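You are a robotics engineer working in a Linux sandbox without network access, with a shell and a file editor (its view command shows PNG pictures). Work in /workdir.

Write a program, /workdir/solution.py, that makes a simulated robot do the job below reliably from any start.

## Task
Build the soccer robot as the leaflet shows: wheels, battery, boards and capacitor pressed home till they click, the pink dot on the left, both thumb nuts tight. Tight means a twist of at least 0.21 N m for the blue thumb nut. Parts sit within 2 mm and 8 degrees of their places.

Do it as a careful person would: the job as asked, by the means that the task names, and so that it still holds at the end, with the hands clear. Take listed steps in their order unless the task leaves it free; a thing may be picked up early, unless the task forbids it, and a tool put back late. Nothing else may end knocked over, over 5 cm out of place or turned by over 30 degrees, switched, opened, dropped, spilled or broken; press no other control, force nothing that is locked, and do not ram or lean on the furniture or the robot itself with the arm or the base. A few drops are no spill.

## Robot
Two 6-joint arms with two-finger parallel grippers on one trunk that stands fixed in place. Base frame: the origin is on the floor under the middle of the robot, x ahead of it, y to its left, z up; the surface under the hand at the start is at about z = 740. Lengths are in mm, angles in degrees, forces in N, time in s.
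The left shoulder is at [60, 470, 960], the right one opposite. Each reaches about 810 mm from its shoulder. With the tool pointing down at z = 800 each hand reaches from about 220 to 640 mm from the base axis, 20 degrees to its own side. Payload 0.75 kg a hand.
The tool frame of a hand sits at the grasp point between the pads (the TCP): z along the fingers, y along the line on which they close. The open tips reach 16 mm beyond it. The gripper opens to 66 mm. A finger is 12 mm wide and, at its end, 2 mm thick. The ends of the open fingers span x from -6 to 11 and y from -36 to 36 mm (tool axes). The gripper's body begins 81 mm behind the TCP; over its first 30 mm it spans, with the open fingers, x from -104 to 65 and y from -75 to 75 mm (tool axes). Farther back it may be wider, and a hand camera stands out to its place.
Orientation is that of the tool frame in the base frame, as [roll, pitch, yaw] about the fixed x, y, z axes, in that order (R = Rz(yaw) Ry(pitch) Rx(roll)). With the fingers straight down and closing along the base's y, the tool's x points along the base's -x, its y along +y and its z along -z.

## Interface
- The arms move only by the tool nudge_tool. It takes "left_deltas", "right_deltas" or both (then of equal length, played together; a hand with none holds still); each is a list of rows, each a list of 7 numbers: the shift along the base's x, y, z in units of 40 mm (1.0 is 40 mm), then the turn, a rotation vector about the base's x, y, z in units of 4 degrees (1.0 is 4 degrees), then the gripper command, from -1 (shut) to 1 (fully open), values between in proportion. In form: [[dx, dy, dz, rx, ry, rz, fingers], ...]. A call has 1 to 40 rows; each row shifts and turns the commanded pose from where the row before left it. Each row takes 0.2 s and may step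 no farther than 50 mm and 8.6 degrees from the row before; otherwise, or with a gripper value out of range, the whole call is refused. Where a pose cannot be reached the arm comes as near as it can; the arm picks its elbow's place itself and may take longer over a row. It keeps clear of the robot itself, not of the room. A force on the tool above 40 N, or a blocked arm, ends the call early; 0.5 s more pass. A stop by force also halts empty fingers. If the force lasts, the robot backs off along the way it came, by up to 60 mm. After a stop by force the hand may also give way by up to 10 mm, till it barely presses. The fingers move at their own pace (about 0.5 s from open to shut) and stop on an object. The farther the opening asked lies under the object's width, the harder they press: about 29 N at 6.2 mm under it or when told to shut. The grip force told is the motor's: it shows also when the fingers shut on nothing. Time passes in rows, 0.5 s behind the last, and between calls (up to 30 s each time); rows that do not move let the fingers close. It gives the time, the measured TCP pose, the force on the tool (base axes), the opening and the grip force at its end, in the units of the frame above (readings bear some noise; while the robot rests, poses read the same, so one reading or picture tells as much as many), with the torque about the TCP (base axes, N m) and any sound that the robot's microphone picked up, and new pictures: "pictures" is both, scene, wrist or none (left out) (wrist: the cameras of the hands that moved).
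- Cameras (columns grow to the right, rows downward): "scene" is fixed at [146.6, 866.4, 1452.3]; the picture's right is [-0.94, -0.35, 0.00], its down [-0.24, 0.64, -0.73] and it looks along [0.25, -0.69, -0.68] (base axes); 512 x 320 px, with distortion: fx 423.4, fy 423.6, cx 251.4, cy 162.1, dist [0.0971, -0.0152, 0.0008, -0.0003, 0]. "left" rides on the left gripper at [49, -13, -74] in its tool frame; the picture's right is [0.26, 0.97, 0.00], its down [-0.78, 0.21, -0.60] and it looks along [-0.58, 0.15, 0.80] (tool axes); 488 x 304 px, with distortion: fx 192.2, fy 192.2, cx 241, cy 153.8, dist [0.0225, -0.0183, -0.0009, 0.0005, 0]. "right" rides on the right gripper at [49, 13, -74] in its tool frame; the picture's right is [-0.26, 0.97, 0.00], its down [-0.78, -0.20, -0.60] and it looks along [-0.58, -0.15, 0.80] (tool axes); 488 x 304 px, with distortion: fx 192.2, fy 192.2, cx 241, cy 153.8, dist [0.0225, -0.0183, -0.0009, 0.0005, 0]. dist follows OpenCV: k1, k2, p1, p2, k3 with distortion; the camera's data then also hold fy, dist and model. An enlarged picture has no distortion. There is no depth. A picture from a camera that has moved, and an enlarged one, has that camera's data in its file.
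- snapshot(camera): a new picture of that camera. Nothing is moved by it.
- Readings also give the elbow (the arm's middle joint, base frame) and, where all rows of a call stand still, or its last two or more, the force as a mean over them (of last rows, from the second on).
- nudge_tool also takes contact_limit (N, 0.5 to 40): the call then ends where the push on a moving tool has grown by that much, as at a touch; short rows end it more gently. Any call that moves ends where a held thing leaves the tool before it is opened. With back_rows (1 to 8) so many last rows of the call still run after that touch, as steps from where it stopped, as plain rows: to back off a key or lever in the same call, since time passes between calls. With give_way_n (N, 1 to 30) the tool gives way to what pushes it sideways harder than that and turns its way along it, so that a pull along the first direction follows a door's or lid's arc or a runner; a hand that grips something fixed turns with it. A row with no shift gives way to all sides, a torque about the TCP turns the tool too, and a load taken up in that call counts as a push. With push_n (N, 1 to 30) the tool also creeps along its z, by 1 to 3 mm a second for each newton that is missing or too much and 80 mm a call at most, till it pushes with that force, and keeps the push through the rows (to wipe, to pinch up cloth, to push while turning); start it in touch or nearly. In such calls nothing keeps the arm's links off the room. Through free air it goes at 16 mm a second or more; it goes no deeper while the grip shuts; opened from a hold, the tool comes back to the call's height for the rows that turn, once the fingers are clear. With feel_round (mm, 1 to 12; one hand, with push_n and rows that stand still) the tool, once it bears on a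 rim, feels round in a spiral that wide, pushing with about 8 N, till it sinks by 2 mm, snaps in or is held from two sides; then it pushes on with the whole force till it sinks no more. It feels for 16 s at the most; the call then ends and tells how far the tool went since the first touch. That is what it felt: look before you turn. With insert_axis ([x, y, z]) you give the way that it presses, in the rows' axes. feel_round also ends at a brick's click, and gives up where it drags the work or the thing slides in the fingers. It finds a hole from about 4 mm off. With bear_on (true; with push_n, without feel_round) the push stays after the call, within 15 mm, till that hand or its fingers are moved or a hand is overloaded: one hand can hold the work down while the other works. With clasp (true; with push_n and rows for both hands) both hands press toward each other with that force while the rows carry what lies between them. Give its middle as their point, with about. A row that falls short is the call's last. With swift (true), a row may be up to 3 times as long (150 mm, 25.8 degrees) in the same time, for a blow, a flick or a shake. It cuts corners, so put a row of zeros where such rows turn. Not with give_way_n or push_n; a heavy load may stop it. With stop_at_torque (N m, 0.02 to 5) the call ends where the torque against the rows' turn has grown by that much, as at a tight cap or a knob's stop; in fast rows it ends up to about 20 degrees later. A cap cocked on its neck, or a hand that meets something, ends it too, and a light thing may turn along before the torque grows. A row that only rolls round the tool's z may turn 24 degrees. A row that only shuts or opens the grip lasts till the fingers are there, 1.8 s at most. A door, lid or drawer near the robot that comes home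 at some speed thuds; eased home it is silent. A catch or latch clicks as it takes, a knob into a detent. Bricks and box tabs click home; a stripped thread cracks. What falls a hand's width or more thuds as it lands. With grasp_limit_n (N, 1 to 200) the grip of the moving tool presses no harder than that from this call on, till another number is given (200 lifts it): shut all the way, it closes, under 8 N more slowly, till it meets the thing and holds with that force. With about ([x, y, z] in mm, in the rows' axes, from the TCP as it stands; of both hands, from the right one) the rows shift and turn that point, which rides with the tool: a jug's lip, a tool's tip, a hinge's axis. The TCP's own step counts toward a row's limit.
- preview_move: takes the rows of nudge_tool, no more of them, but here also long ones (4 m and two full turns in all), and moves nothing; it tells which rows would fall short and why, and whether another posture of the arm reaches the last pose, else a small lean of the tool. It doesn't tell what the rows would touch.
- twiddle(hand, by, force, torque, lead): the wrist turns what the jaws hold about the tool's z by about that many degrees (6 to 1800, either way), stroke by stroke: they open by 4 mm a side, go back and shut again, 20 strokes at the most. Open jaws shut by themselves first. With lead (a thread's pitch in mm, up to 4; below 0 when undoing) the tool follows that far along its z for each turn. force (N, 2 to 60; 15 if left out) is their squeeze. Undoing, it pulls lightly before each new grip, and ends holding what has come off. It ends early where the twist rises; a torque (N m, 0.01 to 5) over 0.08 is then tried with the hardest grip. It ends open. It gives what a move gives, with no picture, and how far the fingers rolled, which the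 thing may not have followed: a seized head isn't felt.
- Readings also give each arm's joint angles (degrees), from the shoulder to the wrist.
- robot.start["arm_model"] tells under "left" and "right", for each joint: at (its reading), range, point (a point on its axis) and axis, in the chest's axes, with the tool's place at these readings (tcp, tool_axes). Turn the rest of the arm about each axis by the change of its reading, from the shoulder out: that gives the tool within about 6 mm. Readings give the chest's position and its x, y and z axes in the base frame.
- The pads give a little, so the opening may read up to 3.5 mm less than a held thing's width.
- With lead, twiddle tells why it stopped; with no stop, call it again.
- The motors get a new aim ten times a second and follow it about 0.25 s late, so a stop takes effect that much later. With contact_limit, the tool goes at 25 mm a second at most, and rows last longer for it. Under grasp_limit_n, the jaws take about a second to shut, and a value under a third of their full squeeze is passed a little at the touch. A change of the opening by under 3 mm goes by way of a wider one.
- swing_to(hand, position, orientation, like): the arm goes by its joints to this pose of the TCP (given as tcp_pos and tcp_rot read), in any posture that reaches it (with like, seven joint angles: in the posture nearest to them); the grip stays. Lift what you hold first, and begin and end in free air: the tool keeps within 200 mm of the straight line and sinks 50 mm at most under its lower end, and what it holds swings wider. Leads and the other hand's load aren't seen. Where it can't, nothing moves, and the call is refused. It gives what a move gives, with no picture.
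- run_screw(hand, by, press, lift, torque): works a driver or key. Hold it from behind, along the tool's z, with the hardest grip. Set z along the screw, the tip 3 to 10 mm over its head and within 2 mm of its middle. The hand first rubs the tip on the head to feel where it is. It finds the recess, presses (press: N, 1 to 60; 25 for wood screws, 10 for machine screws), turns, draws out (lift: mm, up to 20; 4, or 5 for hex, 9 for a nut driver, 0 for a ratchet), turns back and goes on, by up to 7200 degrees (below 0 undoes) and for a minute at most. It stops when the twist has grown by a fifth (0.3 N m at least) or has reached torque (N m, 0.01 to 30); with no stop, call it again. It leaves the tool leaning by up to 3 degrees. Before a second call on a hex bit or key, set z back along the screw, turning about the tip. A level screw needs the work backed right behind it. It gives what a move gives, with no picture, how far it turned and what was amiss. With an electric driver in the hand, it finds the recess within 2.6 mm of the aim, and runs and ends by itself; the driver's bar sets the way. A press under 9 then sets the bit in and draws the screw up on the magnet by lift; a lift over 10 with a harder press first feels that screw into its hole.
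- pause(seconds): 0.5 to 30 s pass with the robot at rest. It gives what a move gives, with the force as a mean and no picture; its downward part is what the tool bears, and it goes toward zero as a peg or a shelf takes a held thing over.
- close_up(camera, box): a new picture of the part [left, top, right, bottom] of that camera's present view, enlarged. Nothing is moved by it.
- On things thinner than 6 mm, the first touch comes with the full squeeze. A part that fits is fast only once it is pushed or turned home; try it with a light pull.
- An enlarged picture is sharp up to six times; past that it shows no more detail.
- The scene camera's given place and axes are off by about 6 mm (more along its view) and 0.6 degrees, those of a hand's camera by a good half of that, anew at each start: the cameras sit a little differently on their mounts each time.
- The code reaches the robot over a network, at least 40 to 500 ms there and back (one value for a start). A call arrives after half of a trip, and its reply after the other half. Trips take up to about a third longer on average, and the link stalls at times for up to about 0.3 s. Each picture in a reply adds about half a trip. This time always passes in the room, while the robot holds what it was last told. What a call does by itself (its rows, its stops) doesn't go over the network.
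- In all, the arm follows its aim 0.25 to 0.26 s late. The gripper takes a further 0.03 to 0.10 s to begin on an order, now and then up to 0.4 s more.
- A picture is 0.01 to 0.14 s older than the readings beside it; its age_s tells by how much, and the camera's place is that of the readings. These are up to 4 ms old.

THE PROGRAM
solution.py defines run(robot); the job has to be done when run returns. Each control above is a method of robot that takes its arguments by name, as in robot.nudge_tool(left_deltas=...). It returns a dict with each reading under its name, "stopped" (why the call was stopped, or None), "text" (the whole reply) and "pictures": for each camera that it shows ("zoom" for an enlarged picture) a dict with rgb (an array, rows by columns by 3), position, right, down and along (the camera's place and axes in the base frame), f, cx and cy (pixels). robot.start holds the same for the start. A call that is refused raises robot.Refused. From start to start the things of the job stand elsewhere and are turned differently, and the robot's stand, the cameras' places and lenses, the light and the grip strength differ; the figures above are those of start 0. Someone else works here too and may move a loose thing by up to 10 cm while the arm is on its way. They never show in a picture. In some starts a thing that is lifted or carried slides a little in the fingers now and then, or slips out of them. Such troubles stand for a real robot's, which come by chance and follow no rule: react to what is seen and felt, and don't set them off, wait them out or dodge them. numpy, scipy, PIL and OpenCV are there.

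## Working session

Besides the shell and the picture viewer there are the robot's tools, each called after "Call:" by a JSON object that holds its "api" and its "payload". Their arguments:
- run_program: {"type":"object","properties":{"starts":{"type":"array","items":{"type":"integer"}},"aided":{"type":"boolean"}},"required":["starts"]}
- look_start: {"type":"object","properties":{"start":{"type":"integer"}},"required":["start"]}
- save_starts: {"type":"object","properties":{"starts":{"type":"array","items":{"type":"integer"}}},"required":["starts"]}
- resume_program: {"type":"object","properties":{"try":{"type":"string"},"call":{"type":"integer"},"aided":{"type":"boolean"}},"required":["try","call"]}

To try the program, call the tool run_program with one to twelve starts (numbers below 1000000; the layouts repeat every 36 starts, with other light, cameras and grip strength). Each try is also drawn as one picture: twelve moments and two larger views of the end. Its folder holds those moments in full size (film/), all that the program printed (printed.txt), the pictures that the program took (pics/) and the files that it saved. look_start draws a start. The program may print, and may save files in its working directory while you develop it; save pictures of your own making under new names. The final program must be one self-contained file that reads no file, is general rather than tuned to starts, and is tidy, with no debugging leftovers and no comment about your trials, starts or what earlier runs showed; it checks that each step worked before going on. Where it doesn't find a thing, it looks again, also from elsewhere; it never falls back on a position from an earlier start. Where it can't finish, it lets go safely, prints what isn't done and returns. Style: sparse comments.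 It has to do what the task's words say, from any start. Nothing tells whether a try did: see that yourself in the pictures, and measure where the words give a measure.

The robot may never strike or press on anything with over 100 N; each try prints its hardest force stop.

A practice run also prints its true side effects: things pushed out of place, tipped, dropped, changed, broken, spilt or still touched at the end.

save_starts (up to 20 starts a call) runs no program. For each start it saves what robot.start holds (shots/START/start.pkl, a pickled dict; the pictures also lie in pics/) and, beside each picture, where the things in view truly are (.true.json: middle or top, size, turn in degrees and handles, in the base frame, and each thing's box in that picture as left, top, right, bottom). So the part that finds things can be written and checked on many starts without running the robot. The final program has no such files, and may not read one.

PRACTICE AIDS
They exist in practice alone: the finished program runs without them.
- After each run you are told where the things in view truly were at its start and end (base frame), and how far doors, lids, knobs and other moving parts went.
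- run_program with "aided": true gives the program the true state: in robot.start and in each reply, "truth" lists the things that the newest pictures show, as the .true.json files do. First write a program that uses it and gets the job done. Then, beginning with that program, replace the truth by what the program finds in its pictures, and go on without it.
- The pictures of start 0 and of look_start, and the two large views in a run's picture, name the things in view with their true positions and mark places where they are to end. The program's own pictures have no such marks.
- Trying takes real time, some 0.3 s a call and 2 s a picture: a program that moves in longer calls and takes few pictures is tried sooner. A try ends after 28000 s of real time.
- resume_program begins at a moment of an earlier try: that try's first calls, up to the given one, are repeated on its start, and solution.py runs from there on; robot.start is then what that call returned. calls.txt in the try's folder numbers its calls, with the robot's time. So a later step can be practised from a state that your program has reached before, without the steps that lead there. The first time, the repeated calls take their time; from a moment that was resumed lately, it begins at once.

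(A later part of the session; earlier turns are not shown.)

```bash
cd /workdir; cat dev/kin.py dev/vis.py
```

```text
from collections import namedtuple
from functools import lru_cache

import numpy as np
import cv2
from scipy.spatial import ConvexHull, cKDTree
from scipy.spatial.transform import Rotation as Rot

X, Y, Z = np.eye(3)
DOWN = np.diag([-1., 1., -1.])


class Trouble(Exception):
    """A step did not go as planned."""


def unit(v):
    v = np.asarray(v, float)
    return v / np.maximum(np.linalg.norm(v, axis=-1, keepdims=True), 1e-9)


def turn(vec):
    """Rotation matrix of a rotation vector in degrees."""
    return cv2.Rodrigues(np.radians(np.asarray(vec, float)))[0]


def rotvec(R):
    return Rot.from_matrix(R[..., :3, :3]).as_rotvec(degrees=True)


def pose(p=(0, 0, 0), R=None):
    T = np.eye(4)
    T[:3, 3] = p
    if R is not None:
        T[:3, :3] = R
    return T


def spin(axis, deg, p=(0, 0, 0)):
    return pose(p, turn(np.asarray(axis) * deg))


def inv(T):
    return np.linalg.inv(T)


def apply(T, P):
    return np.asarray(P, float) @ T[:3, :3].T + T[:3, 3]


SHOULDER = {'left': np.array([60, 470, 960.]), 'right': np.array([60, -470, 960.])}
SIGNS = {'left': np.array([-1, 1, 1, -1, 1, -1.]), 'right': np.ones(6)}
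UPPER, FORE, HAND = np.array([60, 0, 300.]), 300., 199.8
AXES = np.array([Z, Y, Y, Z, Y, Z])
LINKS = np.array([0 * Z, UPPER, FORE * Z, 0 * Z, 0 * Z, HAND * Z])


def chain(side, q):
    """Joint origins, joint axes and tool pose for the six joint angles."""
    R, p, points, axes = np.eye(3), SHOULDER[side], [], []
    for a, axis, link in zip(q, AXES, LINKS):
        points.append(p)
        axes.append(R @ axis)
        R = R @ turn(axis * a)
        p = p + R @ link
    return np.array(points), np.array(axes), pose(p, R)


def fk(side, q):
    return chain(side, q)[2]


def jacobian(side, q):
    """Tool shift (mm) and turn (degrees) for one degree of each joint."""
    points, axes, T = chain(side, q)
    return np.vstack([np.radians(np.cross(axes, T[:3, 3] - points)).T, axes.T])


def ik(side, T):
    """Joint angles for one tool pose or a stack of them; NaN where out of reach."""
    w = T[..., :3, 3] - HAND * T[..., :3, 2] - SHOULDER[side]
    upper, crook = np.linalg.norm(UPPER), np.arctan2(UPPER[0], UPPER[2])
    head = np.arctan2(w[..., 1], w[..., 0])
    c = ((w ** 2).sum(-1) - upper ** 2 - FORE ** 2) / (2 * upper * FORE)
    bend = np.arccos(np.where(np.abs(c) <= 1, c, np.nan))
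    lift = np.arctan2(np.hypot(w[..., 0], w[..., 1]), w[..., 2]) - np.arctan2(FORE * np.sin(bend), upper + FORE * c)
    ch, sh, cp, sp = np.cos(head), np.sin(head), np.cos(lift + bend), np.sin(lift + bend)
    fore = np.stack([np.stack([ch * cp, sh * cp, -sp], -1), np.stack([-sh, ch, 0 * ch], -1),
                     np.stack([ch * sp, sh * sp, cp], -1)], -2)
    M = fore @ T[..., :3, :3]
    return np.degrees(np.stack([head, lift - crook, bend + crook, np.arctan2(M[..., 1, 2], M[..., 0, 2]),
                                np.arccos(np.clip(M[..., 2, 2], -1, 1)), np.arctan2(M[..., 2, 1], -M[..., 2, 0])], -1))


# ---------------------------------------------------------------- shapes and pictures

# Colour of each material, and how far that colour can be trusted (metal mirrors its surroundings).
MATERIALS = {
    'table': (105, 125, 155, 1), 'black': (32, 30, 33, 1), 'mat': (58, 55, 60, 1), 'plate': (150, 143, 153, 1),
    'brass': (120, 98, 50, 1), 'steel': (115, 115, 125, 0), 'green': (42, 92, 66, 1), 'yellow': (190, 150, 35, 1),
    'red': (140, 42, 48, 1), 'blue': (35, 75, 160, 1), 'orange': (195, 85, 35, 1), 'white': (185, 178, 180, 1),
    'pink': (215, 90, 165, 1), 'lime': (55, 165, 75, 1), 'beige': (145, 135, 132, 1), 'hole': (28, 28, 32, 1),
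    'grey': (140, 135, 145, 1), 'any': (105, 115, 130, 0), 'finger': (25, 25, 27, 1)}
NAMES = list(MATERIALS)
COLOURS = np.array([MATERIALS[n] for n in NAMES], float)
EYE = np.eye(4)


def thin(P, gap):
    return P[np.unique(np.round(P / gap).astype(np.int64) @ (1, 10 ** 4, 10 ** 8), return_index=True)[1]]


class Shape:
    """A rigid body made of convex hulls and cylinders."""

    def __init__(self):
        self.hulls, self.segs, self.cyls, self.corners = [], [], [], []

    def hull(self, points, mat, T=EYE, edges=True):
        points = apply(T, points)
        h = ConvexHull(points)
        eq = h.equations
        planes = eq[np.unique(np.round(eq, 4) + 0., axis=0, return_index=True)[1]]
        self.hulls.append((np.resize(planes, (max(8, len(planes)), 4)), NAMES.index(mat)))
        self.corners.append(points)
        found = {tuple(sorted(np.delete(h.simplices[i], k))) for i in range(len(eq)) for k in range(3)
                 if eq[i, :3] @ eq[h.neighbors[i, k], :3] < 0.93}
        if edges:
            self.segs += [points[list(e)] for e in sorted(found)]

    def prism(self, outline, z0, z1, mat, T=EYE, edges=True):
        self.hull([(x, y, z) for z in (z0, z1) for x, y in outline], mat, T, edges)

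    def box(self, x0, x1, y0, y1, z0, z1, mat, T=EYE, edges=True):
        self.prism([(x0, y0), (x1, y0), (x1, y1), (x0, y1)], z0, z1, mat, T, edges)

    def cyl(self, r, z0, z1, mat, T=EYE, edges='bts'):
        """A cylinder along z; edges names which of bottom rim, top rim and sides may be looked for."""
        self.cyls.append((T @ pose((0, 0, z0)), r, z1 - z0, NAMES.index(mat), edges))
        ring = np.radians(np.arange(0, 360, 30))
        self.corners.append(apply(T, [(r * np.cos(a), r * np.sin(a), z) for z in (z0, z1) for a in ring]))

    def dot(self, r, x, y, z, mat, T=EYE):
        self.cyl(r, z - 0.05, z + 0.05, mat, T @ pose((x, y, 0)), 't')

    def done(self):
        self.groups = [(np.array([p for p, _ in self.hulls if len(p) == n], np.float32), np.array([m for p, m in self.hulls if len(p) == n]))
                       for n in {len(p) for p, _ in self.hulls}]
        if self.cyls:
            T, r, h, materials = (np.array([c[k] for c in self.cyls]) for k in range(4))
            self.drums = T, r[:, None].astype(np.float32), h[:, None].astype(np.float32), materials
        self.segs = np.array(self.segs).reshape(-1, 2, 3)
        self.tips = points = np.vstack(self.corners)
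        self.lo, self.hi = points.min(0), points.max(0)
        self.mid = (self.lo + self.hi) / 2
        self.radius = np.linalg.norm(points - self.mid, axis=1).max()
        return self

    def cast(self, eye, rays):
        """Distance, material and normal of the first surface along each unit ray."""
        n = len(rays)
        depth, mat, normal = np.full(n, np.inf), np.zeros(n, int), np.zeros((n, 3))
        to = self.mid - eye
        near = np.flatnonzero(to @ to - np.maximum(rays @ to, 0) ** 2 <= self.radius ** 2)
        if not len(near):
            return depth, mat, normal
        D = rays[near]
        best, m, nor = depth[near], mat[near], normal[near]
        for planes, materials in self.groups:
            den = (planes.reshape(-1, 4)[:, :3] @ D.T.astype(np.float32)).reshape(*planes.shape[:2], -1)
            den[np.abs(den) < 1e-7] = 1e-7
            t = -(planes[..., :3] @ eye + planes[..., 3]).astype(np.float32)[..., None] / den
            entry = np.where(den < 0, t, -np.inf)
            t_in = entry.max(1)
            t_in[(t_in > np.where(den > 0, t, np.inf).min(1)) | (t_in < 0)] = np.inf
            hit = np.flatnonzero(t_in.min(0) < best)
            k = t_in[:, hit].argmin(0)
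            best[hit], m[hit], nor[hit] = t_in[k, hit], materials[k], planes[k, entry[k, :, hit].argmax(1), :3]
        if self.cyls:
            T, r, h, materials = self.drums
            o = np.einsum('nij,ni->jn', T[:, :3, :3], eye - T[:, :3, 3]).astype(np.float32)[..., None]
            d = (T[:, :3, :3].transpose(2, 0, 1) @ D.T).astype(np.float32)
            a, b = d[0] ** 2 + d[1] ** 2 + 1e-12, d[0] * o[0] + d[1] * o[1]
            disc = a * r * r - (d[0] * o[1] - d[1] * o[0]) ** 2
            root = np.sqrt(np.maximum(disc, 0))
            dz = np.where(np.abs(d[2]) < 1e-9, 1e-9, d[2])
            za, zb = -o[2] / dz, (h - o[2]) / dz
            side, cap = (-b - root) / a, np.minimum(za, zb)
            t = np.maximum(side, cap)
            t[(disc <= 0) | (t <= 0) | (t >= np.minimum((root - b) / a, np.maximum(za, zb)))] = np.inf
            hit = np.flatnonzero(t.min(0) < best)
            k = t[:, hit].argmin(0)
            best[hit], m[hit] = t[k, hit], materials[k]
            radial = (o[:, k, 0] + d[:, k, hit] * t[k, hit]).T * (1, 1, 0) / r[k]
            local = np.where((side > cap)[k, hit, None], radial, -np.sign(dz[k, hit, None]) * Z)
            nor[hit] = np.einsum('nij,nj->ni', T[k, :3, :3], local)
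        depth[near], mat[near], normal[near] = best, m, nor
        return depth, mat * np.isfinite(depth), normal

    def surface(self, gap):
        """Points all over the outside, about gap apart."""
        grid = np.mgrid[-self.radius:self.radius:gap * 0.7, -self.radius:self.radius:gap * 0.7].reshape(2, -1).T
        points = [self.outline(self.mid + 500, gap)[0]]
        for R in (turn(v) for v in (0 * X, 180 * X, 80 * X, -80 * X, 80 * Y, -80 * Y)):
            eye = self.mid + 2000 * R[:, 2]
            rays = unit(self.mid + grid @ R[:, :2].T - eye)
            depth = self.cast(eye, rays)[0]
            points.append(eye + (rays * np.minimum(depth, 1e4)[:, None])[np.isfinite(depth)])
        return thin(np.vstack(points), gap)

    def gaps(self, P):
        """Roughly the distance of each point from the hulls; below zero inside."""
        P = np.vstack([P.T, np.ones(len(P))]).astype(np.float32)
        return np.min([(planes.reshape(-1, 4) @ P).reshape(*planes.shape[:2], -1).max(1).min(0) for planes, _ in self.groups], 0)

    def outline(self, eye, gap, counts=None):
        """Points and tangents on all edges and cylinder flanks, about gap apart."""
        segs, rims = [self.segs], []
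        for T, r, h, _, edges in self.cyls:
            rims += [(T, r, z) for z, e in ((0, 'b'), (h, 't')) if e in edges]
            if 's' in edges:
                o = (eye - T[:3, 3]) @ T[:3, :3]
                half = np.arccos(min(1, r / max(np.hypot(o[0], o[1]), 1e-6)))
                for a in np.arctan2(o[1], o[0]) + np.array([half, -half]):
                    segs.append(apply(T, [(r * np.cos(a), r * np.sin(a), z) for z in (0, h)])[None])
        segs = np.concatenate(segs)
        span = segs[:, 1] - segs[:, 0]
        if counts is None:
            counts = (np.round(np.linalg.norm(span, axis=1) / gap).astype(int),
                      [max(8, int(2 * np.pi * r / gap)) for _, r, _ in rims])
        k = np.repeat(np.arange(len(segs)), counts[0])
        along = (np.arange(len(k)) - (np.cumsum(counts[0]) - counts[0])[k] + .5) / counts[0][k]
        points, tangents = [segs[k, 0] + span[k] * along[:, None]], [unit(span[k])]
        for (T, r, z), n in zip(rims, counts[1]):
            a = np.arange(n) * 2 * np.pi / n
            points.append(apply(T, np.c_[r * np.cos(a), r * np.sin(a), z + 0 * a]))
            tangents.append(np.c_[-np.sin(a), np.cos(a), 0 * a] @ T[:3, :3].T)
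        return np.vstack(points), np.vstack(tangents), counts


class View:
    """An undistorted picture and the pose of its camera."""

    def __init__(self, pic, T=None):
        self.f, self.c = float(pic['f']), np.array([pic['cx'], pic['cy']], float)
        rgb = np.ascontiguousarray(pic['rgb'])
        if pic.get('dist') is not None:
            K = np.array([[self.f, 0, self.c[0]], [0, self.f, self.c[1]], [0, 0, 1]])
            maps = cv2.initUndistortRectifyMap(K, np.asarray(pic['dist'], float), None, K, rgb.shape[1::-1], cv2.CV_32FC1)
            rgb = cv2.remap(rgb, *maps, cv2.INTER_CUBIC, borderMode=cv2.BORDER_REPLICATE)
        self.rgb = rgb
        self.size = np.array(rgb.shape[1::-1])
        u, _, v = np.linalg.svd(np.array([pic['right'], pic['down'], pic['along']], float).T)
        self.read = pose(pic['position'], u @ v)
        self.T = self.read if T is None else T
        self.blurs, self.on_table = {}, True

    def smooth(self, sigma):
        if sigma not in self.blurs:
            self.blurs[sigma] = cv2.GaussianBlur(self.rgb.astype(np.float32), (0, 0), sigma)
        return self.blurs[sigma]

    def at(self, uv, sigma):
        flat = np.asarray(uv, np.float32).reshape(len(uv), -1, 2)
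        got = cv2.remap(self.smooth(sigma), flat[..., 0], flat[..., 1], cv2.INTER_LINEAR, borderMode=cv2.BORDER_REPLICATE)
        return got.reshape(*np.shape(uv)[:-1], 3)

    def project(self, P):
        p = (np.asarray(P, float) - self.T[:3, 3]) @ self.T[:3, :3]
        return p[..., :2] / np.maximum(p[..., 2:], 1) * self.f + self.c

    def rays(self, uv):
        xy = (np.asarray(uv, float) - self.c) / self.f
        return unit(np.concatenate([xy, np.ones_like(xy[..., :1])], -1)) @ self.T[:3, :3].T

    def inside(self, uv, margin=3):
        return ((uv >= margin) & (uv <= self.size - 1 - margin)).all(-1)


def render(view, things, uv):
    """Depth, material, normal and index of the thing seen at each pixel."""
    rays, eye = view.rays(uv), view.T[:3, 3]
    depth, mat, who = np.full(len(uv), np.inf), np.zeros(len(uv), int), np.full(len(uv), -1)
    normal = np.tile(Z, (len(uv), 1))
    for i, (shape, T) in enumerate(things):
        d, m, n = shape.cast((eye - T[:3, 3]) @ T[:3, :3], rays @ T[:3, :3])
        k = d < depth
        depth[k], mat[k], normal[k], who[k] = d[k], m[k], n[k] @ T[:3, :3].T, i
    mat[(who < 0) & ((rays[:, 2] > -0.25) | (not view.on_table))] = NAMES.index('any')
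    return depth, mat, normal, who


def shade(mat, normal):
    return COLOURS[mat, :3] * (0.72 + 0.28 * normal[:, 2:])


class Edges:
    """The edge points of a shape that a view should show, with the colour step expected across each."""

    def __init__(self, view, shape, T, others=(), gap=4., most=900):
        self.view = view
        eye = apply(inv(T), view.T[:3, 3])
        pixel = max(np.linalg.norm(eye - shape.mid) - shape.radius / 3, 40) / view.f
        P, tangent, self.counts = shape.outline(eye, gap * pixel)
        W = apply(T, P)
        uv = view.project(W)
        run = view.project(W + 0.2 * tangent @ T[:3, :3].T) - uv
        keep = np.flatnonzero(view.inside(uv) & (np.linalg.norm(run, axis=1) > 0.05 / pixel))
        if len(keep) > 3 * most:
            keep = keep[np.linspace(0, len(keep) - 1, 3 * most).astype(int)]
        across = unit(run[keep]) @ np.array([[0, 1], [-1, 0]])
        depth, mat, normal, who = (a.reshape(2, len(keep), *a.shape[1:]) for a in render(
            view, [(shape, T), *others], np.vstack([uv[keep] - 1.2 * across, uv[keep] + 1.2 * across])))
        far = np.linalg.norm(W[keep] - view.T[:3, 3], axis=1)
        facing = np.abs((normal * unit(W[keep] - view.T[:3, 3])).sum(-1))
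        hidden = ((far - depth) * np.maximum(facing, 0.15) > 0.5 + 3.5 * pixel).any(0)
        step = shade(mat[1], normal[1]) - shade(mat[0], normal[0])
        sure = COLOURS[mat, 3].min(0) > 0
        same = mat[0] == mat[1]
        crease = same & ((normal[0] * normal[1]).sum(1) < 0.8)
        size = np.linalg.norm(step, axis=1)
        seen = ~hidden & (who == 0).any(0) & (~same | crease) & (~sure | (size > 13))
        seen &= ~(same & ~sure)
        pick = np.flatnonzero(seen)
        self.index, self.P, self.tangent = keep[pick], P[keep[pick]], tangent[keep[pick]]
        self.step = unit(step[pick]) * (sure & ~same)[pick, None]
        self.weight = np.where(same[pick], 0.4, np.where(sure[pick], 1., 0.6))

    def within(self, T):
        self.P, self.tangent = apply(T, self.P), self.tangent @ T[:3, :3].T
        return self

    def place(self, T):
        W = apply(T, self.P)
        uv = self.view.project(W)
        return W, uv, unit(self.view.project(W + 0.2 * self.tangent @ T[:3, :3].T) - uv) @ np.array([[0, 1], [-1, 0]])

    def strength(self, before, after):
        """How much a colour step looks like the expected one, from 0 to 1."""
        g = (after - before) / np.sqrt((after + before).mean(-1, keepdims=True) / 200 + 0.1)
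        step = self.step.reshape(len(g), *[1] * (g.ndim - 2), 3)
        size = np.linalg.norm(g, axis=-1)
        s = np.where(step.any(-1), np.maximum(1.4 * (g * step).sum(-1) - 0.4 * size, 0), 0.8 * size)
        return s / (s + 14), s

    def search(self, T, reach, sigma):
        """Offset (pixels) and quality of the best matching step across each edge point."""
        W, uv, across = self.place(T)
        stride = max(0.5, sigma / 2)
        n = int(np.ceil(reach / stride)) + 1
        lag = max(1, round(sigma / stride))
        s = np.arange(-n - lag, n + lag + 1) * stride
        line = self.view.at(uv[:, None] + s[:, None] * across[:, None], sigma)
        quality, raw = self.strength(line[:, :-2 * lag], line[:, 2 * lag:])
        s = s[lag + 1:-lag - 1]
        a, b, c = raw[:, :-2], raw[:, 1:-1], raw[:, 2:]
        score = quality[:, 1:-1] * ((b >= a) & (b > c)) * np.exp(-0.7 * (s / reach) ** 2)
        i, k = np.arange(len(uv)), score.argmax(1)
        a, b, c = a[i, k], b[i, k], c[i, k]
        offset = s[k] + stride * np.clip(0.5 * (a - c) / np.minimum(a - 2 * b + c, -1e-6), -.5, .5)
        quality = np.where((score[i, k] > 0) & (b > 4), quality[i, k + 1], 0)
        return W, uv, across, offset, quality * self.view.inside(uv + offset[:, None] * across, 2)

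    def shift(self, T, reach):
        """The picture shift within reach that lays the edges best, and its score."""
        if len(self.P) < 8:
            return np.zeros(2), 0.
        _, uv, across = self.place(T)
        stride = max(1, round(reach / 9))
        sigma = max(1., 0.8 * stride)
        grid = np.mgrid[-reach:reach + .1:stride, -reach:reach + .1:stride].reshape(2, -1).T
        spots = uv[:, None] + grid
        quality, _ = self.strength(*(self.view.at(spots + k * sigma * across[:, None], sigma) for k in (-1, 1)))
        score = self.weight @ (quality * self.view.inside(spots, 0)) / self.weight.sum()
        best = np.argmax(score * (1 - 0.1 * (grid ** 2).sum(1) / reach ** 2))
        return grid[best], score[best]


def nudged(T, delta, centre):
    """T shifted by delta[:3] and turned by delta[3:] degrees about centre."""
    R = turn(delta[3:])
    return pose(centre + delta[:3] - R @ centre, R) @ T


def edge_rows(view, W, across, centre):
    """Pixels that each edge point moves across its edge per mm and per degree of the shape."""
    p = (W - view.T[:3, 3]) @ view.T[:3, :3]
    g = np.c_[across, -(across * p[:, :2]).sum(1) / p[:, 2]] * (view.f / p[:, 2:]) @ view.T[:3, :3].T
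    return np.c_[g, np.radians(np.cross(W - centre, g))]


def spread(slack, T=EYE):
    """Covariance of a pose that may be off by slack (mm, degrees) along the axes of T."""
    R = np.kron(np.eye(2), T[:3, :3])
    return R @ np.diag(np.square(slack)) @ R.T


def fit(views, shape, T, others=(), slack=(10, 10, 10, 5, 5, 5), reach=6., hunt=0., riders=()):
    """Lay the edges of a shape and of its riders on the pictures. slack is the spread of the guess T, reach how far
    edges are looked for and hunt how far the whole is first slid (mm). Gives pose, share of edges found, covariance."""
    prior = np.linalg.inv(slack if np.ndim(slack) == 2 else spread(slack))
    guess = T
    scale = [v.f / np.linalg.norm(apply(T, shape.mid) - v.T[:3, 3]) for v in views]
    if hunt:
        view, centre = views[0], apply(T, shape.mid)
        e = Edges(view, shape, T, others, gap=max(4., shape.radius * scale[0] / 14), most=150)
        uv = view.project(centre)
        a, b = view.rays(np.array([uv, uv + e.shift(T, hunt * scale[0])[0]]))
        T = pose((b - a) * np.linalg.norm(centre - view.T[:3, 3])) @ T
    px = [max(2., reach * k) for k in scale]
    stages = int(np.ceil(np.log(max(px) / 2) / np.log(1.7))) + 2
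    share, H = 0., prior
    for stage in range(stages):
        if stage in (0, 2, stages - 1):
            bodies = [(shape, T), *((s, T @ offset) for s, offset in riders)]
            edges = [Edges(v, *body, [*bodies[:k], *bodies[k + 1:], *others]).within(inv(T) @ body[1])
                     for v in views for k, body in enumerate(bodies)]
        found = []
        for e in edges:
            r = max(2., px[views.index(e.view)] / 1.7 ** stage)
            if len(e.P):
                _, uv, across, offset, quality = e.search(T, r, 1. if r < 7 else 2.)
                found.append((e, uv + offset[:, None] * across, across, quality, r))
        if sum(len(f[1]) for f in found) < 12:
            return T, 0., np.linalg.inv(prior)
        for inner in range(4):
            centre = apply(T, shape.mid)
            off = np.r_[centre - apply(guess, shape.mid), rotvec(T[:3, :3] @ guess[:3, :3].T)]
            H, g, hits, total = prior.copy(), -prior @ off, 0, 0
            for e, goal, across, quality, r in found:
                W = apply(T, e.P)
                miss = ((goal - e.view.project(W)) * across).sum(1)
                width = max(0.6, r * 0.5 / 1.4 ** inner)
                w = e.weight * quality / (1 + (miss / width) ** 2) ** 2 / (3 * width ** 2)
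                J = edge_rows(e.view, W, across, centre)
                H, g = H + J.T @ (J * w[:, None]), g + J.T @ (w * miss)
                hits += (e.weight * (quality > 0.25) * (np.abs(miss) < 1.3)).sum()
                total += e.weight.sum()
            T = nudged(T, np.linalg.solve(H, g), centre)
        share = hits / total
    return T, share, np.linalg.inv(H)


def locate(view, shape, T, others, slack, hunt, riders=(), spins=(0,), good=0.72):
    """Like fit, but where the edges do not lie well it looks farther round, and at other turns about the shape's z."""
    cov = slack if np.ndim(slack) == 2 else spread(slack)
    reach = float(np.clip(1.3 * np.sqrt(np.diag(cov)[:3].max()), 2, 6))
    best = T, 0., cov
    for far, a in [(0, 0), *((hunt, a) for a in spins)]:
        found = fit([view], shape, T @ spin(Z, a), others, cov * (1 + 3 * (far > 0)), reach, far, riders)
        if found[1] > best[1] + 0.03:
            best = found
        if best[1] > good:
            break
    return best
```

```bash
cd /workdir; cat dev/parts.py
```

```text
# ---------------------------------------------------------------- the parts, each in a frame of its own (mm)

TABLE = 740.
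PLATE = 34.5
CRADLES = (45, -45, 125, -125)
RODS = ((5, 66), (5, -66))
ROD_TOP = 95.
DECK_TOP = 30.5
NUT_SEAT = DECK_TOP + 48
TIP, PAD = 15.6, 3.
SOCKETS = {'red': (50, 26, 20.3), 'blue': (50, -28, 14.3), 'capacitor': (-44, 26, 8.3)}


def polygon(r, n, phase=0.):
    a = np.radians(np.arange(n) * 360 / n + phase)
    return np.c_[r * np.cos(a), r * np.sin(a)]


def wall(s, a, b, at, thick, height, T=EYE):
    """A black wall from x=a to b with its inner face at y=at and a lead-in along its top."""
    section = ((at, 0), (at + thick, 0), (at + thick, height), (at + 0.75 * thick, height), (at, height - 1.9))
    s.hull([(x, y, z) for x in (a, b) for y, z in section], 'black', T)


def chassis_shape():
    s = Shape()
    half = [(-73, 50), (-20.3, 86.9), (0, 90), (18, 88), (34, 83), (83, 34), (88, 18)]
    s.prism(half + [(90, 0)] + [(x, -y) for x, y in half], -4, 0, 'plate', edges=False)
    for a in CRADLES:
        T = spin(Z, a - 90)
        s.box(-8, 8, 29.2, 80.6, 0, 0.5, 'mat', T)
        wall(s, -7, 7, 29.2, -2.6, 17.5, T)
        for k in (1, -1):
            for u in (36.5, 73.5):
                wall(s, u - 3.4, u + 3.4, k * 13.1, k * 2.6, 17.4, spin(Z, a))
            wall(s, k * 5.2, k * 12.8, 80.6, 2.6, 15.2, T)
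    wall(s, -15.9, 15.9, 27.7, -2.6, 8.7, spin(Z, 90))
    for k in (1, -1):
        wall(s, -35.8, -27.7, k * 13.35, k * 2.6, 8.5)
        wall(s, -68.3, -60.2, k * 13.35, k * 2.6, 8.5)
        wall(s, k * 4.6, k * 15.9, 68.3, 2.6, 8.7, spin(Z, 90))
    for x, y in RODS:
        s.prism(polygon(6.95, 6), 0, 26.5, 'brass', pose((x, y, 0)))
        s.cyl(3, 26.5, ROD_TOP - 1.5, 'steel', pose((x, y, 0)), 's')
    s.prism(polygon(5.15, 6), 0, 26.5, 'brass', pose((70, 0, 0)))
    return s.done()


def deck_shape():
    s = Shape()
    a = np.linspace(-1, 1, 41) * np.arccos(-66 / 82)
    rim = np.c_[82 * np.cos(a), 82 * np.sin(a)]
    s.prism(rim, -4, 0, 'green', edges=False)
    s.segs += [np.c_[rim[[i - 1, i]], [0, 0]] for i in range(len(rim))]
    pocket = pose((5, 0, 0))
    wall(s, -19, 19, 35.3, 2.7, 11, pocket)
    for k in (1, -1):
        s.dot(3.4, 5, 66 * k, 0, 'hole')
        wall(s, k * 6.5, k * 19, -35.3, -2.7, 11, pocket)
        for j in (1, -1):
            wall(s, j * 15.1, j * 35.3, 16.3, 2.7, 11, pocket @ spin(Z, 90 * k))
    s.box(-2, 12, -45, -40.2, 0, 9.9, 'yellow')
    for x, y, half in SOCKETS.values():
        T = spin(Z, -90, (x, y, 0))
        wall(s, -half - 2.6, half + 2.6, 3.3, 2.6, 8.7, T)
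        for k in (1, -1):
            wall(s, k * 3.2, k * (half + 2.6), -3.3, -2.6, 8.7, T)
            wall(s, -3.3, 3.3, k * half, k * 2.6, 8.7, pose((x, y, 0)))
    s.box(-54, -30, -36.2, -11.8, 0, 2, 'steel', edges=False)
    for k in range(-3, 4):
        s.box(-54, -30, -24.85 + 3.8 * k, -23.15 + 3.8 * k, 2, 16, 'steel', edges=abs(k) == 3)
    for x, y, a, b in ((69, 14, 3, 6), (70, -12, 4, 4), (31, 59, 5, 3), (-25.5, 51.5, 4.5, 4.5), (-27.8, 4.5, 6, 3.5),
                       (-29, -51, 3, 5), (30, -58, 4, 4)):
        s.box(x - a, x + a, y - b, y + b, 0, 1.2, 'mat')
    return s.done()


def finger_points(width, k):
    return [(x, k * (width / 2 + y), z) for xs, ys, z in (((-1.05, 8.75), (-0.08, 1.94), TIP), ((-20, 21.1), (4.92, 24.7), -42))
            for x in xs for y in ys]


@lru_cache(64)
def fingers_shape(width):
    s = Shape()
    for k in (1, -1):
        s.hull(finger_points(width, k), 'finger')
        s.cyl(9.5, 5.5, 27, 'finger', spin(X, -90 * k, (21.2, k * width / 2, -56.7)), '')
        s.hull([(x, k * (width / 2 + y), z) for x, z in ((-20, -42), (21.1, -42), (-27, -62), (26, -50), (-22, -85), (26, -85))
                for y in (5.5, 27)], 'finger', edges=False)
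    return s.done()


def motor_shape():
    s = Shape()
    s.cyl(12.25, 0, 4, 'black')
    s.cyl(12.3, 4, 10.4, 'steel', edges='s')
    s.cyl(12.45, 10.4, 23.8, 'yellow')
    s.cyl(12.3, 23.8, 31, 'steel', edges='s')
    s.cyl(12.5, 31, 50, 'steel', edges='ts')
    s.cyl(4, 50, 57, 'brass')
    s.cyl(2, 57, 68, 'steel', edges='s')
    return s.done()


def wheel_shape():
    s = Shape()
    s.hull([(x, y, 8 + k * h) for r, h in ((24.8, 3), (11, 5.5)) for x, y in polygon(r, 16) for k in (1, -1)], 'yellow', edges=False)
    for a in np.arange(16) * 22.5:
        T = spin(Z, a) @ spin(X, 90, (20.1, 0, 8))
        s.cyl(7.8, -0.75, 0.75, 'black', T)
        s.cyl(5.4, -1.85, 1.85, 'black', T, 'bt')
        s.box(11.15, 16, -1.6, 1.6, 2.4, 13.6, 'black', spin(Z, a))
    for z in (2, 14):
        s.dot(2, 0, 0, z, 'hole')
    return s.done()


def solenoid_shape():
    s = Shape()
    s.box(-20, 20, -13, 13, 0, 24, 'steel')
    s.box(-32.3, -29.4, -25.8, 25.8, 3, 21, 'red')
    s.cyl(3, -29.4, -20, 'steel', spin(Y, 90, (0, 0, 12)), 's')
    return s.done()


def battery_shape():
    s = Shape()
    s.box(-16, 16, -35, 35, 0, 26, 'orange')
    s.box(-6, 6, -40, -35, 2, 9, 'yellow')
    return s.done()


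def plug_shape(half):
    s = Shape()
    s.box(-3, 3, -half, half, 0, 12, 'black')
    s.box(-5, -3, -2.8, 2.8, 0, 10, 'black')
    return s


def board_shape(colour):
    half = 24 if colour == 'red' else 18
    s = plug_shape(half - 4)
    s.box(-0.8, 0.8, -half, half, 12, 48, colour)
    if colour == 'red':
        for y in (-16.5, -5.5, 5.5, 16.5):
            s.box(-3, -0.8, y - 4.5, y + 4.5, 28, 39, 'black')
        s.box(-3.4, -0.8, -16, 16, 17, 23, 'steel')
    else:
        s.box(-2, -0.8, 1, 14, 23, 37, 'black')
        s.box(-3.2, -0.8, -15, -3, 19, 37, 'steel')
    return s.done()


def capacitor_shape():
    s = plug_shape(8)
    s.cyl(11, 12, 15, 'black', edges='bs')
    s.cyl(10.8, 15, 43.5, 'black', edges='s')
    s.cyl(9.5, 43.5, 45, 'black', edges='')
    s.dot(8.6, 0, 0, 45, 'grey')
    return s.done()


def spacer_shape():
    s = Shape()
    s.cyl(9, 0, 40, 'white')
    for z in (0, 40):
        s.dot(3.5, 0, 0, z, 'hole')
    return s.done()


def bar_shape():
    s = Shape()
    s.box(-22, 22, -82, 82, 0, 8, 'black')
    for y, r, colour in ((34, 13, 'pink'), (0, 15, 'yellow'), (-34, 13, 'lime')):
        s.dot(r, 0, y, 8, colour)
    return s.done()


def nut_shape():
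    s = Shape()
    s.cyl(7, 0, 6, 'blue', edges='')
    s.cyl(14, 6, 15, 'blue')
    s.dot(3.1, 0, 0, 15, 'hole')
    return s.done()


def fan(centre, axis, width, past, cost=0., step=10):
    """Grips that close along axis on centre, coming from all round, with the tips going past the centre."""
    out = []
    for a in range(0, 360, step):
        z = turn(axis * a) @ (-Z if abs(axis[2]) < 0.5 else X)
        for y in (axis, -axis):
            x = np.cross(y, z)
            out.append((pose(centre + (past - TIP) * z - PAD * x, np.c_[x, y, z]), width, cost))
    return out


def resting(shape, R):
    """The pose, turned by R, in which the shape lies on z = 0 with its middle over the origin."""
    low = (np.vstack(shape.corners) @ R[2]).min()
    return pose((*-(R @ shape.mid)[:2], -low), R)


UP, OVER, SIDE = (0, 0, 0), (180, 0, 0), (0, 90, 0)
RESTS = {'solenoid': [UP, OVER], 'motor': [UP, SIDE], 'wheel': [UP, OVER], 'battery': [UP, OVER, SIDE, (0, -90, 0)], 'spacer': [UP, SIDE],
         'capacitor': [UP, SIDE], 'red': [UP, (0, 93, 0), (0, -93, 0)], 'blue': [UP, (0, 93, 0), (0, -93, 0)], 'nut': [UP, OVER], 'bar': [UP, OVER]}
PARKINGS = {'motor': [(0, 4), (1, 6)], 'spacer': [(0, 4), (1, 8)], 'capacitor': [(0, 9)], 'red': [], 'blue': [], 'deck': [(0, 7)]}


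class Kind:
    """A sort of part: its shape, its grips (tool poses in its frame) and the turns that leave it the same."""

    def __init__(self, name, shape, grips=(), turns=1, ends_alike=False):
        self.name, self.shape, self.round = name, shape, turns > 1
        self.points = shape.surface(2.5)
        self.bounds = Shape()
        self.bounds.box(*np.c_[shape.lo, shape.hi].ravel(), 'any')
        self.bounds.done()
        self.lead = 12.5 if name == 'motor' else shape.mid[2] - shape.lo[2]
        self.grips, self.widths, self.costs = (np.array([g[k] for g in grips]) for k in range(3))
        self.same = np.array([spin(Z, a) for a in np.arange(turns) * 360 / turns])
        self.rests = [resting(shape, turn(v)) for v in RESTS.get(name, [(0, 0, 0)])]
        self.parkings = [(self.rests[k], cost) for k, cost in PARKINGS.get(name, [(0, 4)])]
        if ends_alike:
            self.same = np.vstack([self.same, self.same @ spin(X, 180, 2 * shape.mid)])


def fans(axis, width, *spots, step=10):
    return [g for *centre, past, cost in spots for g in fan(centre, axis, width, past, cost, step)]


def board_grips(half):
    return (fans(X, 1.6, (0, 0, 38, 8, 0), (0, 0, 43, 4.5, 1)) + fans(X, 1.6, *((0, k * (half - 7), 42, 5, 1.5) for k in (1, -1)), step=5) +
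            fans(Y, 2 * half, (0, 0, 37, 7, 0.5), (0, 0, 43, 5, 1), (0, 0, 19, 5, 1.2)) + fans(Y, 2 * half - 8, (0, 0, 6, 4, 1.5)))


KINDS = {k.name: k for k in (
    Kind('chassis', chassis_shape()),
    Kind('solenoid', solenoid_shape(), fans(Y, 26, (0, 0, 14, 8, 0), (0, 0, 18, 5, .8), (13, 0, 14, 6, 1.2), (-12, 0, 14, 6, 1.2), (0, 0, 7, 5, 1)) +
         fans(Z, 24, (0, 0, 12, 6, 1), (12, 0, 12, 5, 1.4)) + fans(X, 52.3, (-6.15, 0, 13, 6, 1.5))),
    Kind('motor', motor_shape(), fans(Y, 25, (0, 0, 25.5, 7, 0), (0, 0, 25.5, 3.5, 1.5), (0, 0, 20, 7, .6), (0, 0, 31, 7, .6),
                                      (0, 0, 31, 3.5, 2), (0, 0, 7, 6, 1.2), (0, 0, 44, 6, 1.2)), 60),
    Kind('wheel', wheel_shape(), fans(Y, 55.5, (0, 0, 8, 5.5, 0), (0, 0, 9, 4, .6)) + fans(Z, 16, (19, 0, 8, 8, 2.5), (21, 0, 8, 5, 3)), 60),
    Kind('deck', deck_shape(), fans(X, 38, (5, 25, 6.5, 4, 0), (5, -25, 6.5, 4, 0)) + fans(X, 24, (-42, -24, 10, 6, 1)) +
         fans(Y, 24.4, (-42, -24, 10, 6, 1)) + [g for x, y, half in SOCKETS.values() for g in fans(Y, 2 * half + 5.2, (x, y, 5.5, 3, 2))] +
         fans(Z, 4, *((x, y, -2, 6, 2) for x, y in polygon(68, 12, 15)), step=30)),
    Kind('battery', battery_shape(), fans(X, 32, *((0, y, 16, 8 - abs(y) / 14, min(abs(y) / 12, 1.2)) for y in (0, 8, -8, 28, -28))) +
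         fans(Z, 26, *((0, y, 13, 8, 1) for y in (0, 24, -24)))),
    Kind('capacitor', capacitor_shape(), [g for a in range(0, 180, 15) for g in fans(turn(Z * a) @ Y, 22, (0, 0, 36, 7, 0), (0, 0, 20, 6, .7), step=15)]),
    Kind('blue', board_shape('blue'), board_grips(18)),
    Kind('red', board_shape('red'), board_grips(24)),
    Kind('spacer', spacer_shape(), fans(Y, 18, (0, 0, 32, 7, 0), (0, 0, 20, 7, 0), (0, 0, 8, 7, 0)), 36, True),
    Kind('bar', bar_shape(), fans(X, 44, *((0, y, 4, 6, abs(y) / 25) for y in (0, 25, -25, 48, -48))) + fans(Z, 8, *((0, y, 4, 8, 2) for y in (50, -50)), step=30)),
    Kind('nut', nut_shape(), fans(Y, 28, (0, 0, 10.5, 5, 0)), 36))}
```

```bash
cd /workdir; cat dev/arm.py
```

```text
# ---------------------------------------------------------------- one arm

# Spread of the small shifts (mm) and turns (degrees) by which each joint and the camera may differ from the readings.
ERRORS = np.array([[.5, .5, .5, .1, .1, .7], [.5, .5, .5, .1, .7, .1], [.7, .7, .7, .1, .7, .1], [.7, .7, .7, .15, .15, 3],
                   [.7, 1.5, .7, .25, 3, .15], [.7, .7, .5, .25, .25, 3], [.3, .3, .3, .35, .35, .35]])
STIFFNESS = np.array([3.6, 4.2, 5., 1.5, 1.8, 1.2])
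# What the command has to lead the joints by, as first guess and spread: each joint's sag, each joint's friction,
# the growth of both with the shoulder's load, and the offset (mm) of the commanded point.
LEADS = np.array([[0, -1.6, -.5, 0, -.08, 0, .12, 1.25, .3, .08, .12, .1, -1.5, .7, 0, 0, 0],
                  [.08, .3, .15, .1, .1, .1, .05, .25, .1, .05, .06, .05, .4, .3, .8, .8, .8]])


class Arm:
    """Moves one arm to true poses, allowing for its errors and for the friction in its joints."""

    def __init__(self, robot, side):
        self.robot, self.side = robot, side
        self.errors = np.zeros((7, 6))
        self.leads, self.doubt = LEADS[0].copy(), np.diag(LEADS[1] ** 2)
        self.grip, self.held, self.hold, self.heard = 1., None, None, ''
        self.take(robot.start)
        self.cmd, self.adrift = self.q, True
        pic = robot.start['pictures'][side]
        self.lens = pic['f'], pic['cx'], pic['cy']
        given = View(pic).read
        self.nominal = pose((48.55, -13 if side == 'left' else 13, -74.25), self.read[:3, :3].T @ given[:3, :3])
        self.shift = (self.read @ self.nominal - given)[:3, 3]
        self.mount = self.nominal

    def take(self, reply):
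        side = self.side
        self.reply = reply
        self.read = pose(reply[side + '_tcp_pos'], Rot.from_euler('xyz', reply[side + '_tcp_rot'], degrees=True).as_matrix())
        joints = np.delete(reply[side + '_joint angles'], 2) * SIGNS[side]
        q = ik(side, self.read)
        self.q = q if np.abs(q - joints).max() < 1.5 else joints
        self.width = float(reply[side + '_grip_width'])
        self.force = np.array(reply[side + '_force'], float)
        self.heard += ' '.join(line for line in reply.get('text', '').splitlines() if 'sound' in line or 'click' in line)
        trace('reply', self, reply)

    def frames(self, q):
        """The frame before each joint and, last, the true pose of the tool."""
        out = [pose(SHOULDER[self.side])]
        for a, axis, link, e in zip(q, AXES, LINKS, self.errors):
            out.append(out[-1] @ pose(e[:3], turn(e[3:])) @ spin(axis, a) @ pose(link))
        return out

    def true(self, q):
        return self.frames(q)[-1]

    @property
    def T(self):
        return self.true(self.q)

    @property
    def camera(self):
        """The camera's pose in the tool frame."""
        return pose(self.errors[6, :3], turn(self.errors[6, 3:])) @ self.mount

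    @property
    def offsets(self):
        return (self.errors[:6, 3:] * AXES).sum(1)

    def aim(self, G):
        """The joint readings at which the tool truly is at G."""
        q = ik(self.side, G) - self.offsets
        if np.isnan(q).any():
            return q
        for _ in range(3):
            T, J = self.true(q), jacobian(self.side, q + self.offsets)
            miss = np.r_[G[:3, 3] - T[:3, 3], rotvec(G[:3, :3] @ T[:3, :3].T)]
            q = q + np.linalg.solve(J.T @ J + 0.003 * np.eye(6), J.T @ miss)
        return q

    def terms(self, q, way):
        points, _, T = chain(self.side, q)
        out = np.linalg.norm((np.vstack([points[2:4], T[:3, 3]]) - points[0])[:, :2], axis=1)
        load = np.eye(6)[1] * (out @ (0.3, 0.4, 0.3) / 400 - 1.2)
        return np.c_[np.eye(6), np.eye(6) * way, load, load * way, np.linalg.pinv(jacobian(self.side, q), 1e-3)[:, :3]]

    def band(self, q):
        """How far the command has to lead each joint to move it down (first row) or up."""
        return np.sort([self.terms(q, way) @ self.leads for way in (-1, 1)], axis=0)

    def learn(self, start, moved):
        """Refine the leads by the joints that were driven to the end of the last move."""
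        sure = (np.sign(moved) * (self.q - start) > (.15, .25, .6, .4, .5, .4)) & (np.abs(moved) > 0.07)
        self.doubt += np.diag((LEADS[1] / 25) ** 2)
        for row, lead, noise in zip(self.terms(self.q, np.sign(moved))[sure], (self.cmd - self.q)[sure], np.array([.07, .2, .25, .2, .22, .2])[sure]):
            miss = lead - row @ self.leads
            gain = self.doubt @ row / (row @ self.doubt @ row + noise ** 2 * (1 + row[-3:] @ row[-3:]) + miss ** 2 / 3)
            self.leads += gain * miss
            self.doubt -= np.outer(gain, row @ self.doubt)

    def anchor(self):
        """Make the commanded pose known: rows only ever shift it."""
        self.leads[-3:] = self.doubt[-3:] = self.doubt[:, -3:] = 0
        self.doubt[-3:, -3:] = np.diag(LEADS[1, -3:] ** 2)
        q = self.q + self.band(self.q).mean(0)
        T = fk(self.side, q)
        self.take(self.robot.swing_to(hand=self.side, position=T[:3, 3].tolist(), like=np.insert(q * SIGNS[self.side], 2, 0).tolist(),
                                      orientation=Rot.from_matrix(T[:3, :3]).as_euler('xyz', degrees=True).tolist()))
        self.cmd, self.adrift = q, False

    def send(self, commands, **options):
        """Run rows through these joint commands."""
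        rows, last = [], fk(self.side, self.cmd)
        for c in commands:
            T = fk(self.side, c)
            step = np.r_[(T[:3, 3] - last[:3, 3]) / 40, rotvec(T[:3, :3] @ last[:3, :3].T) / 4]
            n = max(1, int(np.ceil(max(np.linalg.norm(step[:3]) / 1.2, np.linalg.norm(step[3:]) / 2.1))))
            rows += [[*map(float, step / n), float(self.grip)]] * n
            last = T
        for k in range(0, len(rows), 40):
            self.take(self.robot.nudge_tool(**{self.side + '_deltas': rows[k:k + 40]}, **options))
            if 'out of reach' in self.reply['text']:
                self.reply['stopped'] = 'out of reach'
            if self.reply['stopped'] or options.get('push_n'):
                self.cmd, self.adrift = self.q, True
                return self.reply
        self.cmd = np.array(commands[-1])
        return self.reply

    def follow(self, path, free=True, **options):
        """Lead the joints through these readings. In free air, learn from where they end."""
        commands, start, q, lead = [], self.q, self.q, self.cmd - self.q
        for goal in path:
            low, high = self.band(goal)
            fresh = np.clip(lead + 15 * (goal - q), low, high)
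            if np.abs(fresh - lead).max() > 0.7 and len(path) > 1:
                commands.append(q + fresh)
            commands.append(goal + fresh)
            moved, q, lead = goal - q, goal, fresh
        self.send(commands + commands[-1:], **options)
        if free and not self.adrift:
            self.learn(start if len(path) < 4 else np.array(path[-4]), moved)
        return self.reply

    def line(self, G, pace=15., **options):
        """Move the tool straight to G, by about pace mm a row."""
        T = self.T
        shift, twist = G[:3, 3] - T[:3, 3], rotvec(G[:3, :3] @ T[:3, :3].T)
        n = max(1, int(np.ceil(max(np.linalg.norm(shift), 4 * np.linalg.norm(twist)) / pace)))
        path = [self.aim(pose(T[:3, 3] + s * shift, turn(s * twist) @ T[:3, :3])) for s in np.arange(1, n + 1) / n]
        if np.isnan(path).any():
            raise Trouble('a straight move leaves the reach of the arm')
        return self.follow(path, **options)

    def creep(self, G, point, way, pace=5., **options):
        """A short step along the way to G. The other joints stand in where the shoulder would have to turn round."""
        q = self.aim(G)
        if np.isnan(q).any():
            raise Trouble('a short step leaves the reach of the arm')
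        least = self.q[1] + 0.06 * np.sign(self.cmd[1] - self.q[1] - self.band(self.q)[:, 1].mean())
        if (q[1] - least) * (least - self.q[1]) < 0:
            J = jacobian(self.side, q + self.offsets)
            J[:3] += np.radians(np.cross(J[3:].T, G[:3, :3] @ point)).T
            J = np.vstack([J[:3] - 0.75 * np.outer(way, way) @ J[:3], 0.6 * J[3:]])
            lost, rest = J[:, 1] * (q[1] - least), np.delete(J, 1, 1)
            extra = np.linalg.lstsq(rest, lost, rcond=None)[0]
            if np.linalg.norm(lost - rest @ extra) < 1:
                q += np.insert(extra, 1, least - q[1])
        return self.follow(np.linspace(self.q, q, int(np.linalg.norm(self.miss(G)[:3]) / pace) + 2)[1:], **options)

    def miss(self, G, point=(0, 0, 0)):
        """Shift of a point of the tool, and turn, from here to G."""
        T = self.T
        return np.r_[apply(G, point) - apply(T, point), rotvec(G[:3, :3] @ T[:3, :3].T)]

    def settle(self, G, within=0.6, point=(0, 0, 0), tries=4, **options):
        for _ in range(tries):
            miss = self.miss(G, point)
            if np.linalg.norm(miss[:3]) < within and np.linalg.norm(miss[3:]) < 0.7:
                break
            self.line(G, **options)

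    def push(self, G, force, point=(0, 0, 0), rows=2):
        """Aim at G and bear on with this force, acting at a point of the tool."""
        q = self.aim(G)
        joints, axes, T = chain(self.side, q)
        torque = np.cross(axes, apply(T, point) - joints) @ force / 1000
        low, high = self.band(q)
        goal = q + (low + high) / 2 + (high - low) / 2 * np.clip(2 * torque, -1, 1) + torque / STIFFNESS
        return self.send([*np.linspace(self.cmd, goal, rows + 1)[1:], goal])

    def seek(self, direction, force, width=3):
        """Feel round for an opening while bearing on in this direction."""
        return self.send([self.cmd] * 2, push_n=force, feel_round=width, insert_axis=[float(d) for d in direction])

    def relax(self):
        return self.send([self.q + self.band(self.q).mean(0)] * 2)

    def fingers(self, width, **options):
        self.grip = float(np.clip(width / 33 - 1, -1, 1))
        return self.send([self.cmd], **options)

    def view(self, pic):
        view = View(pic)
        view.arm, view.width = self, self.width
        view.q = ik(self.side, pose(self.shift) @ view.read @ inv(self.nominal))
        if not np.abs(view.q - self.q).max() < 3:
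            view.q = self.q
        return self.place(view)

    def place(self, view):
        view.tool = self.true(view.q)
        view.T = view.tool @ self.camera
        return view

    def zoom(self, box):
        return self.view(self.robot.close_up(camera=self.side, box=[float(b) for b in box])['pictures']['zoom'])

    def look(self, points):
        """An enlarged picture that takes in these points, as far as the camera sees them."""
        f, *c = self.lens
        p = apply(inv(self.T @ self.camera), points)
        uv = np.clip(p[:, :2] / np.maximum(p[:, 2:], 20) * f + c, 0, (487, 303))
        half = np.array([1.6, 1]) * np.clip((np.ptp(uv, axis=0) / (3.2, 2)).max() + 2, 26, 151)
        mid = np.clip((uv.min(0) + uv.max(0)) / 2, half, (487, 303) - half)
        return self.zoom(np.r_[mid - half, mid + half])


def skew(v):
    return np.cross(np.eye(3), v)


def calibrate(arms, sights, chassis, guess):
    """Fit the arms' errors and the chassis's pose to all sights of the chassis; gives that pose."""
    mid = KINDS['chassis'].shape.mid
    prior = 1 / np.r_[np.tile(ERRORS.ravel(), len(arms)), 60, 60, .7, .03, .03, 30] ** 2
    for _ in range(3):
        centre = apply(chassis, mid)
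        x = np.r_[np.ravel([a.errors for a in arms]), centre - apply(guess, mid), rotvec(chassis[:3, :3] @ guess[:3, :3].T)]
        H, g = np.diag(prior), -prior * x
        for arm, q, seen, cov in sights:
            frames = arm.frames(q)
            camera = frames[-1] @ arm.camera
            T = camera @ seen
            miss = np.r_[apply(T, mid) - centre, rotvec(T[:3, :3] @ chassis[:3, :3].T)]
            moves = [np.block([[F[:3, :3], np.radians(skew(F[:3, 3] - centre)) @ F[:3, :3]], [np.zeros((3, 3)), F[:3, :3]]])
                     for F in frames]
            J = np.zeros((6, len(x)))
            k = 42 * arms.index(arm)
            J[:, k:k + 42], J[:, -6:] = np.hstack(moves), -np.eye(6)
            W = np.linalg.inv(3 * cov + moves[-1] @ np.diag(np.repeat([.2, .08], 3) ** 2) @ moves[-1].T)
            W = W / (1 + miss @ W @ miss / 40 * (_ > 0))
            H, g = H + J.T @ W @ J, g - J.T @ W @ miss
        step = np.linalg.solve(H, g)
        for k, arm in enumerate(arms):
            arm.errors += step[42 * k:42 * k + 42].reshape(7, 6)
        chassis = nudged(chassis, step[-6:], centre)
    return chassis
```

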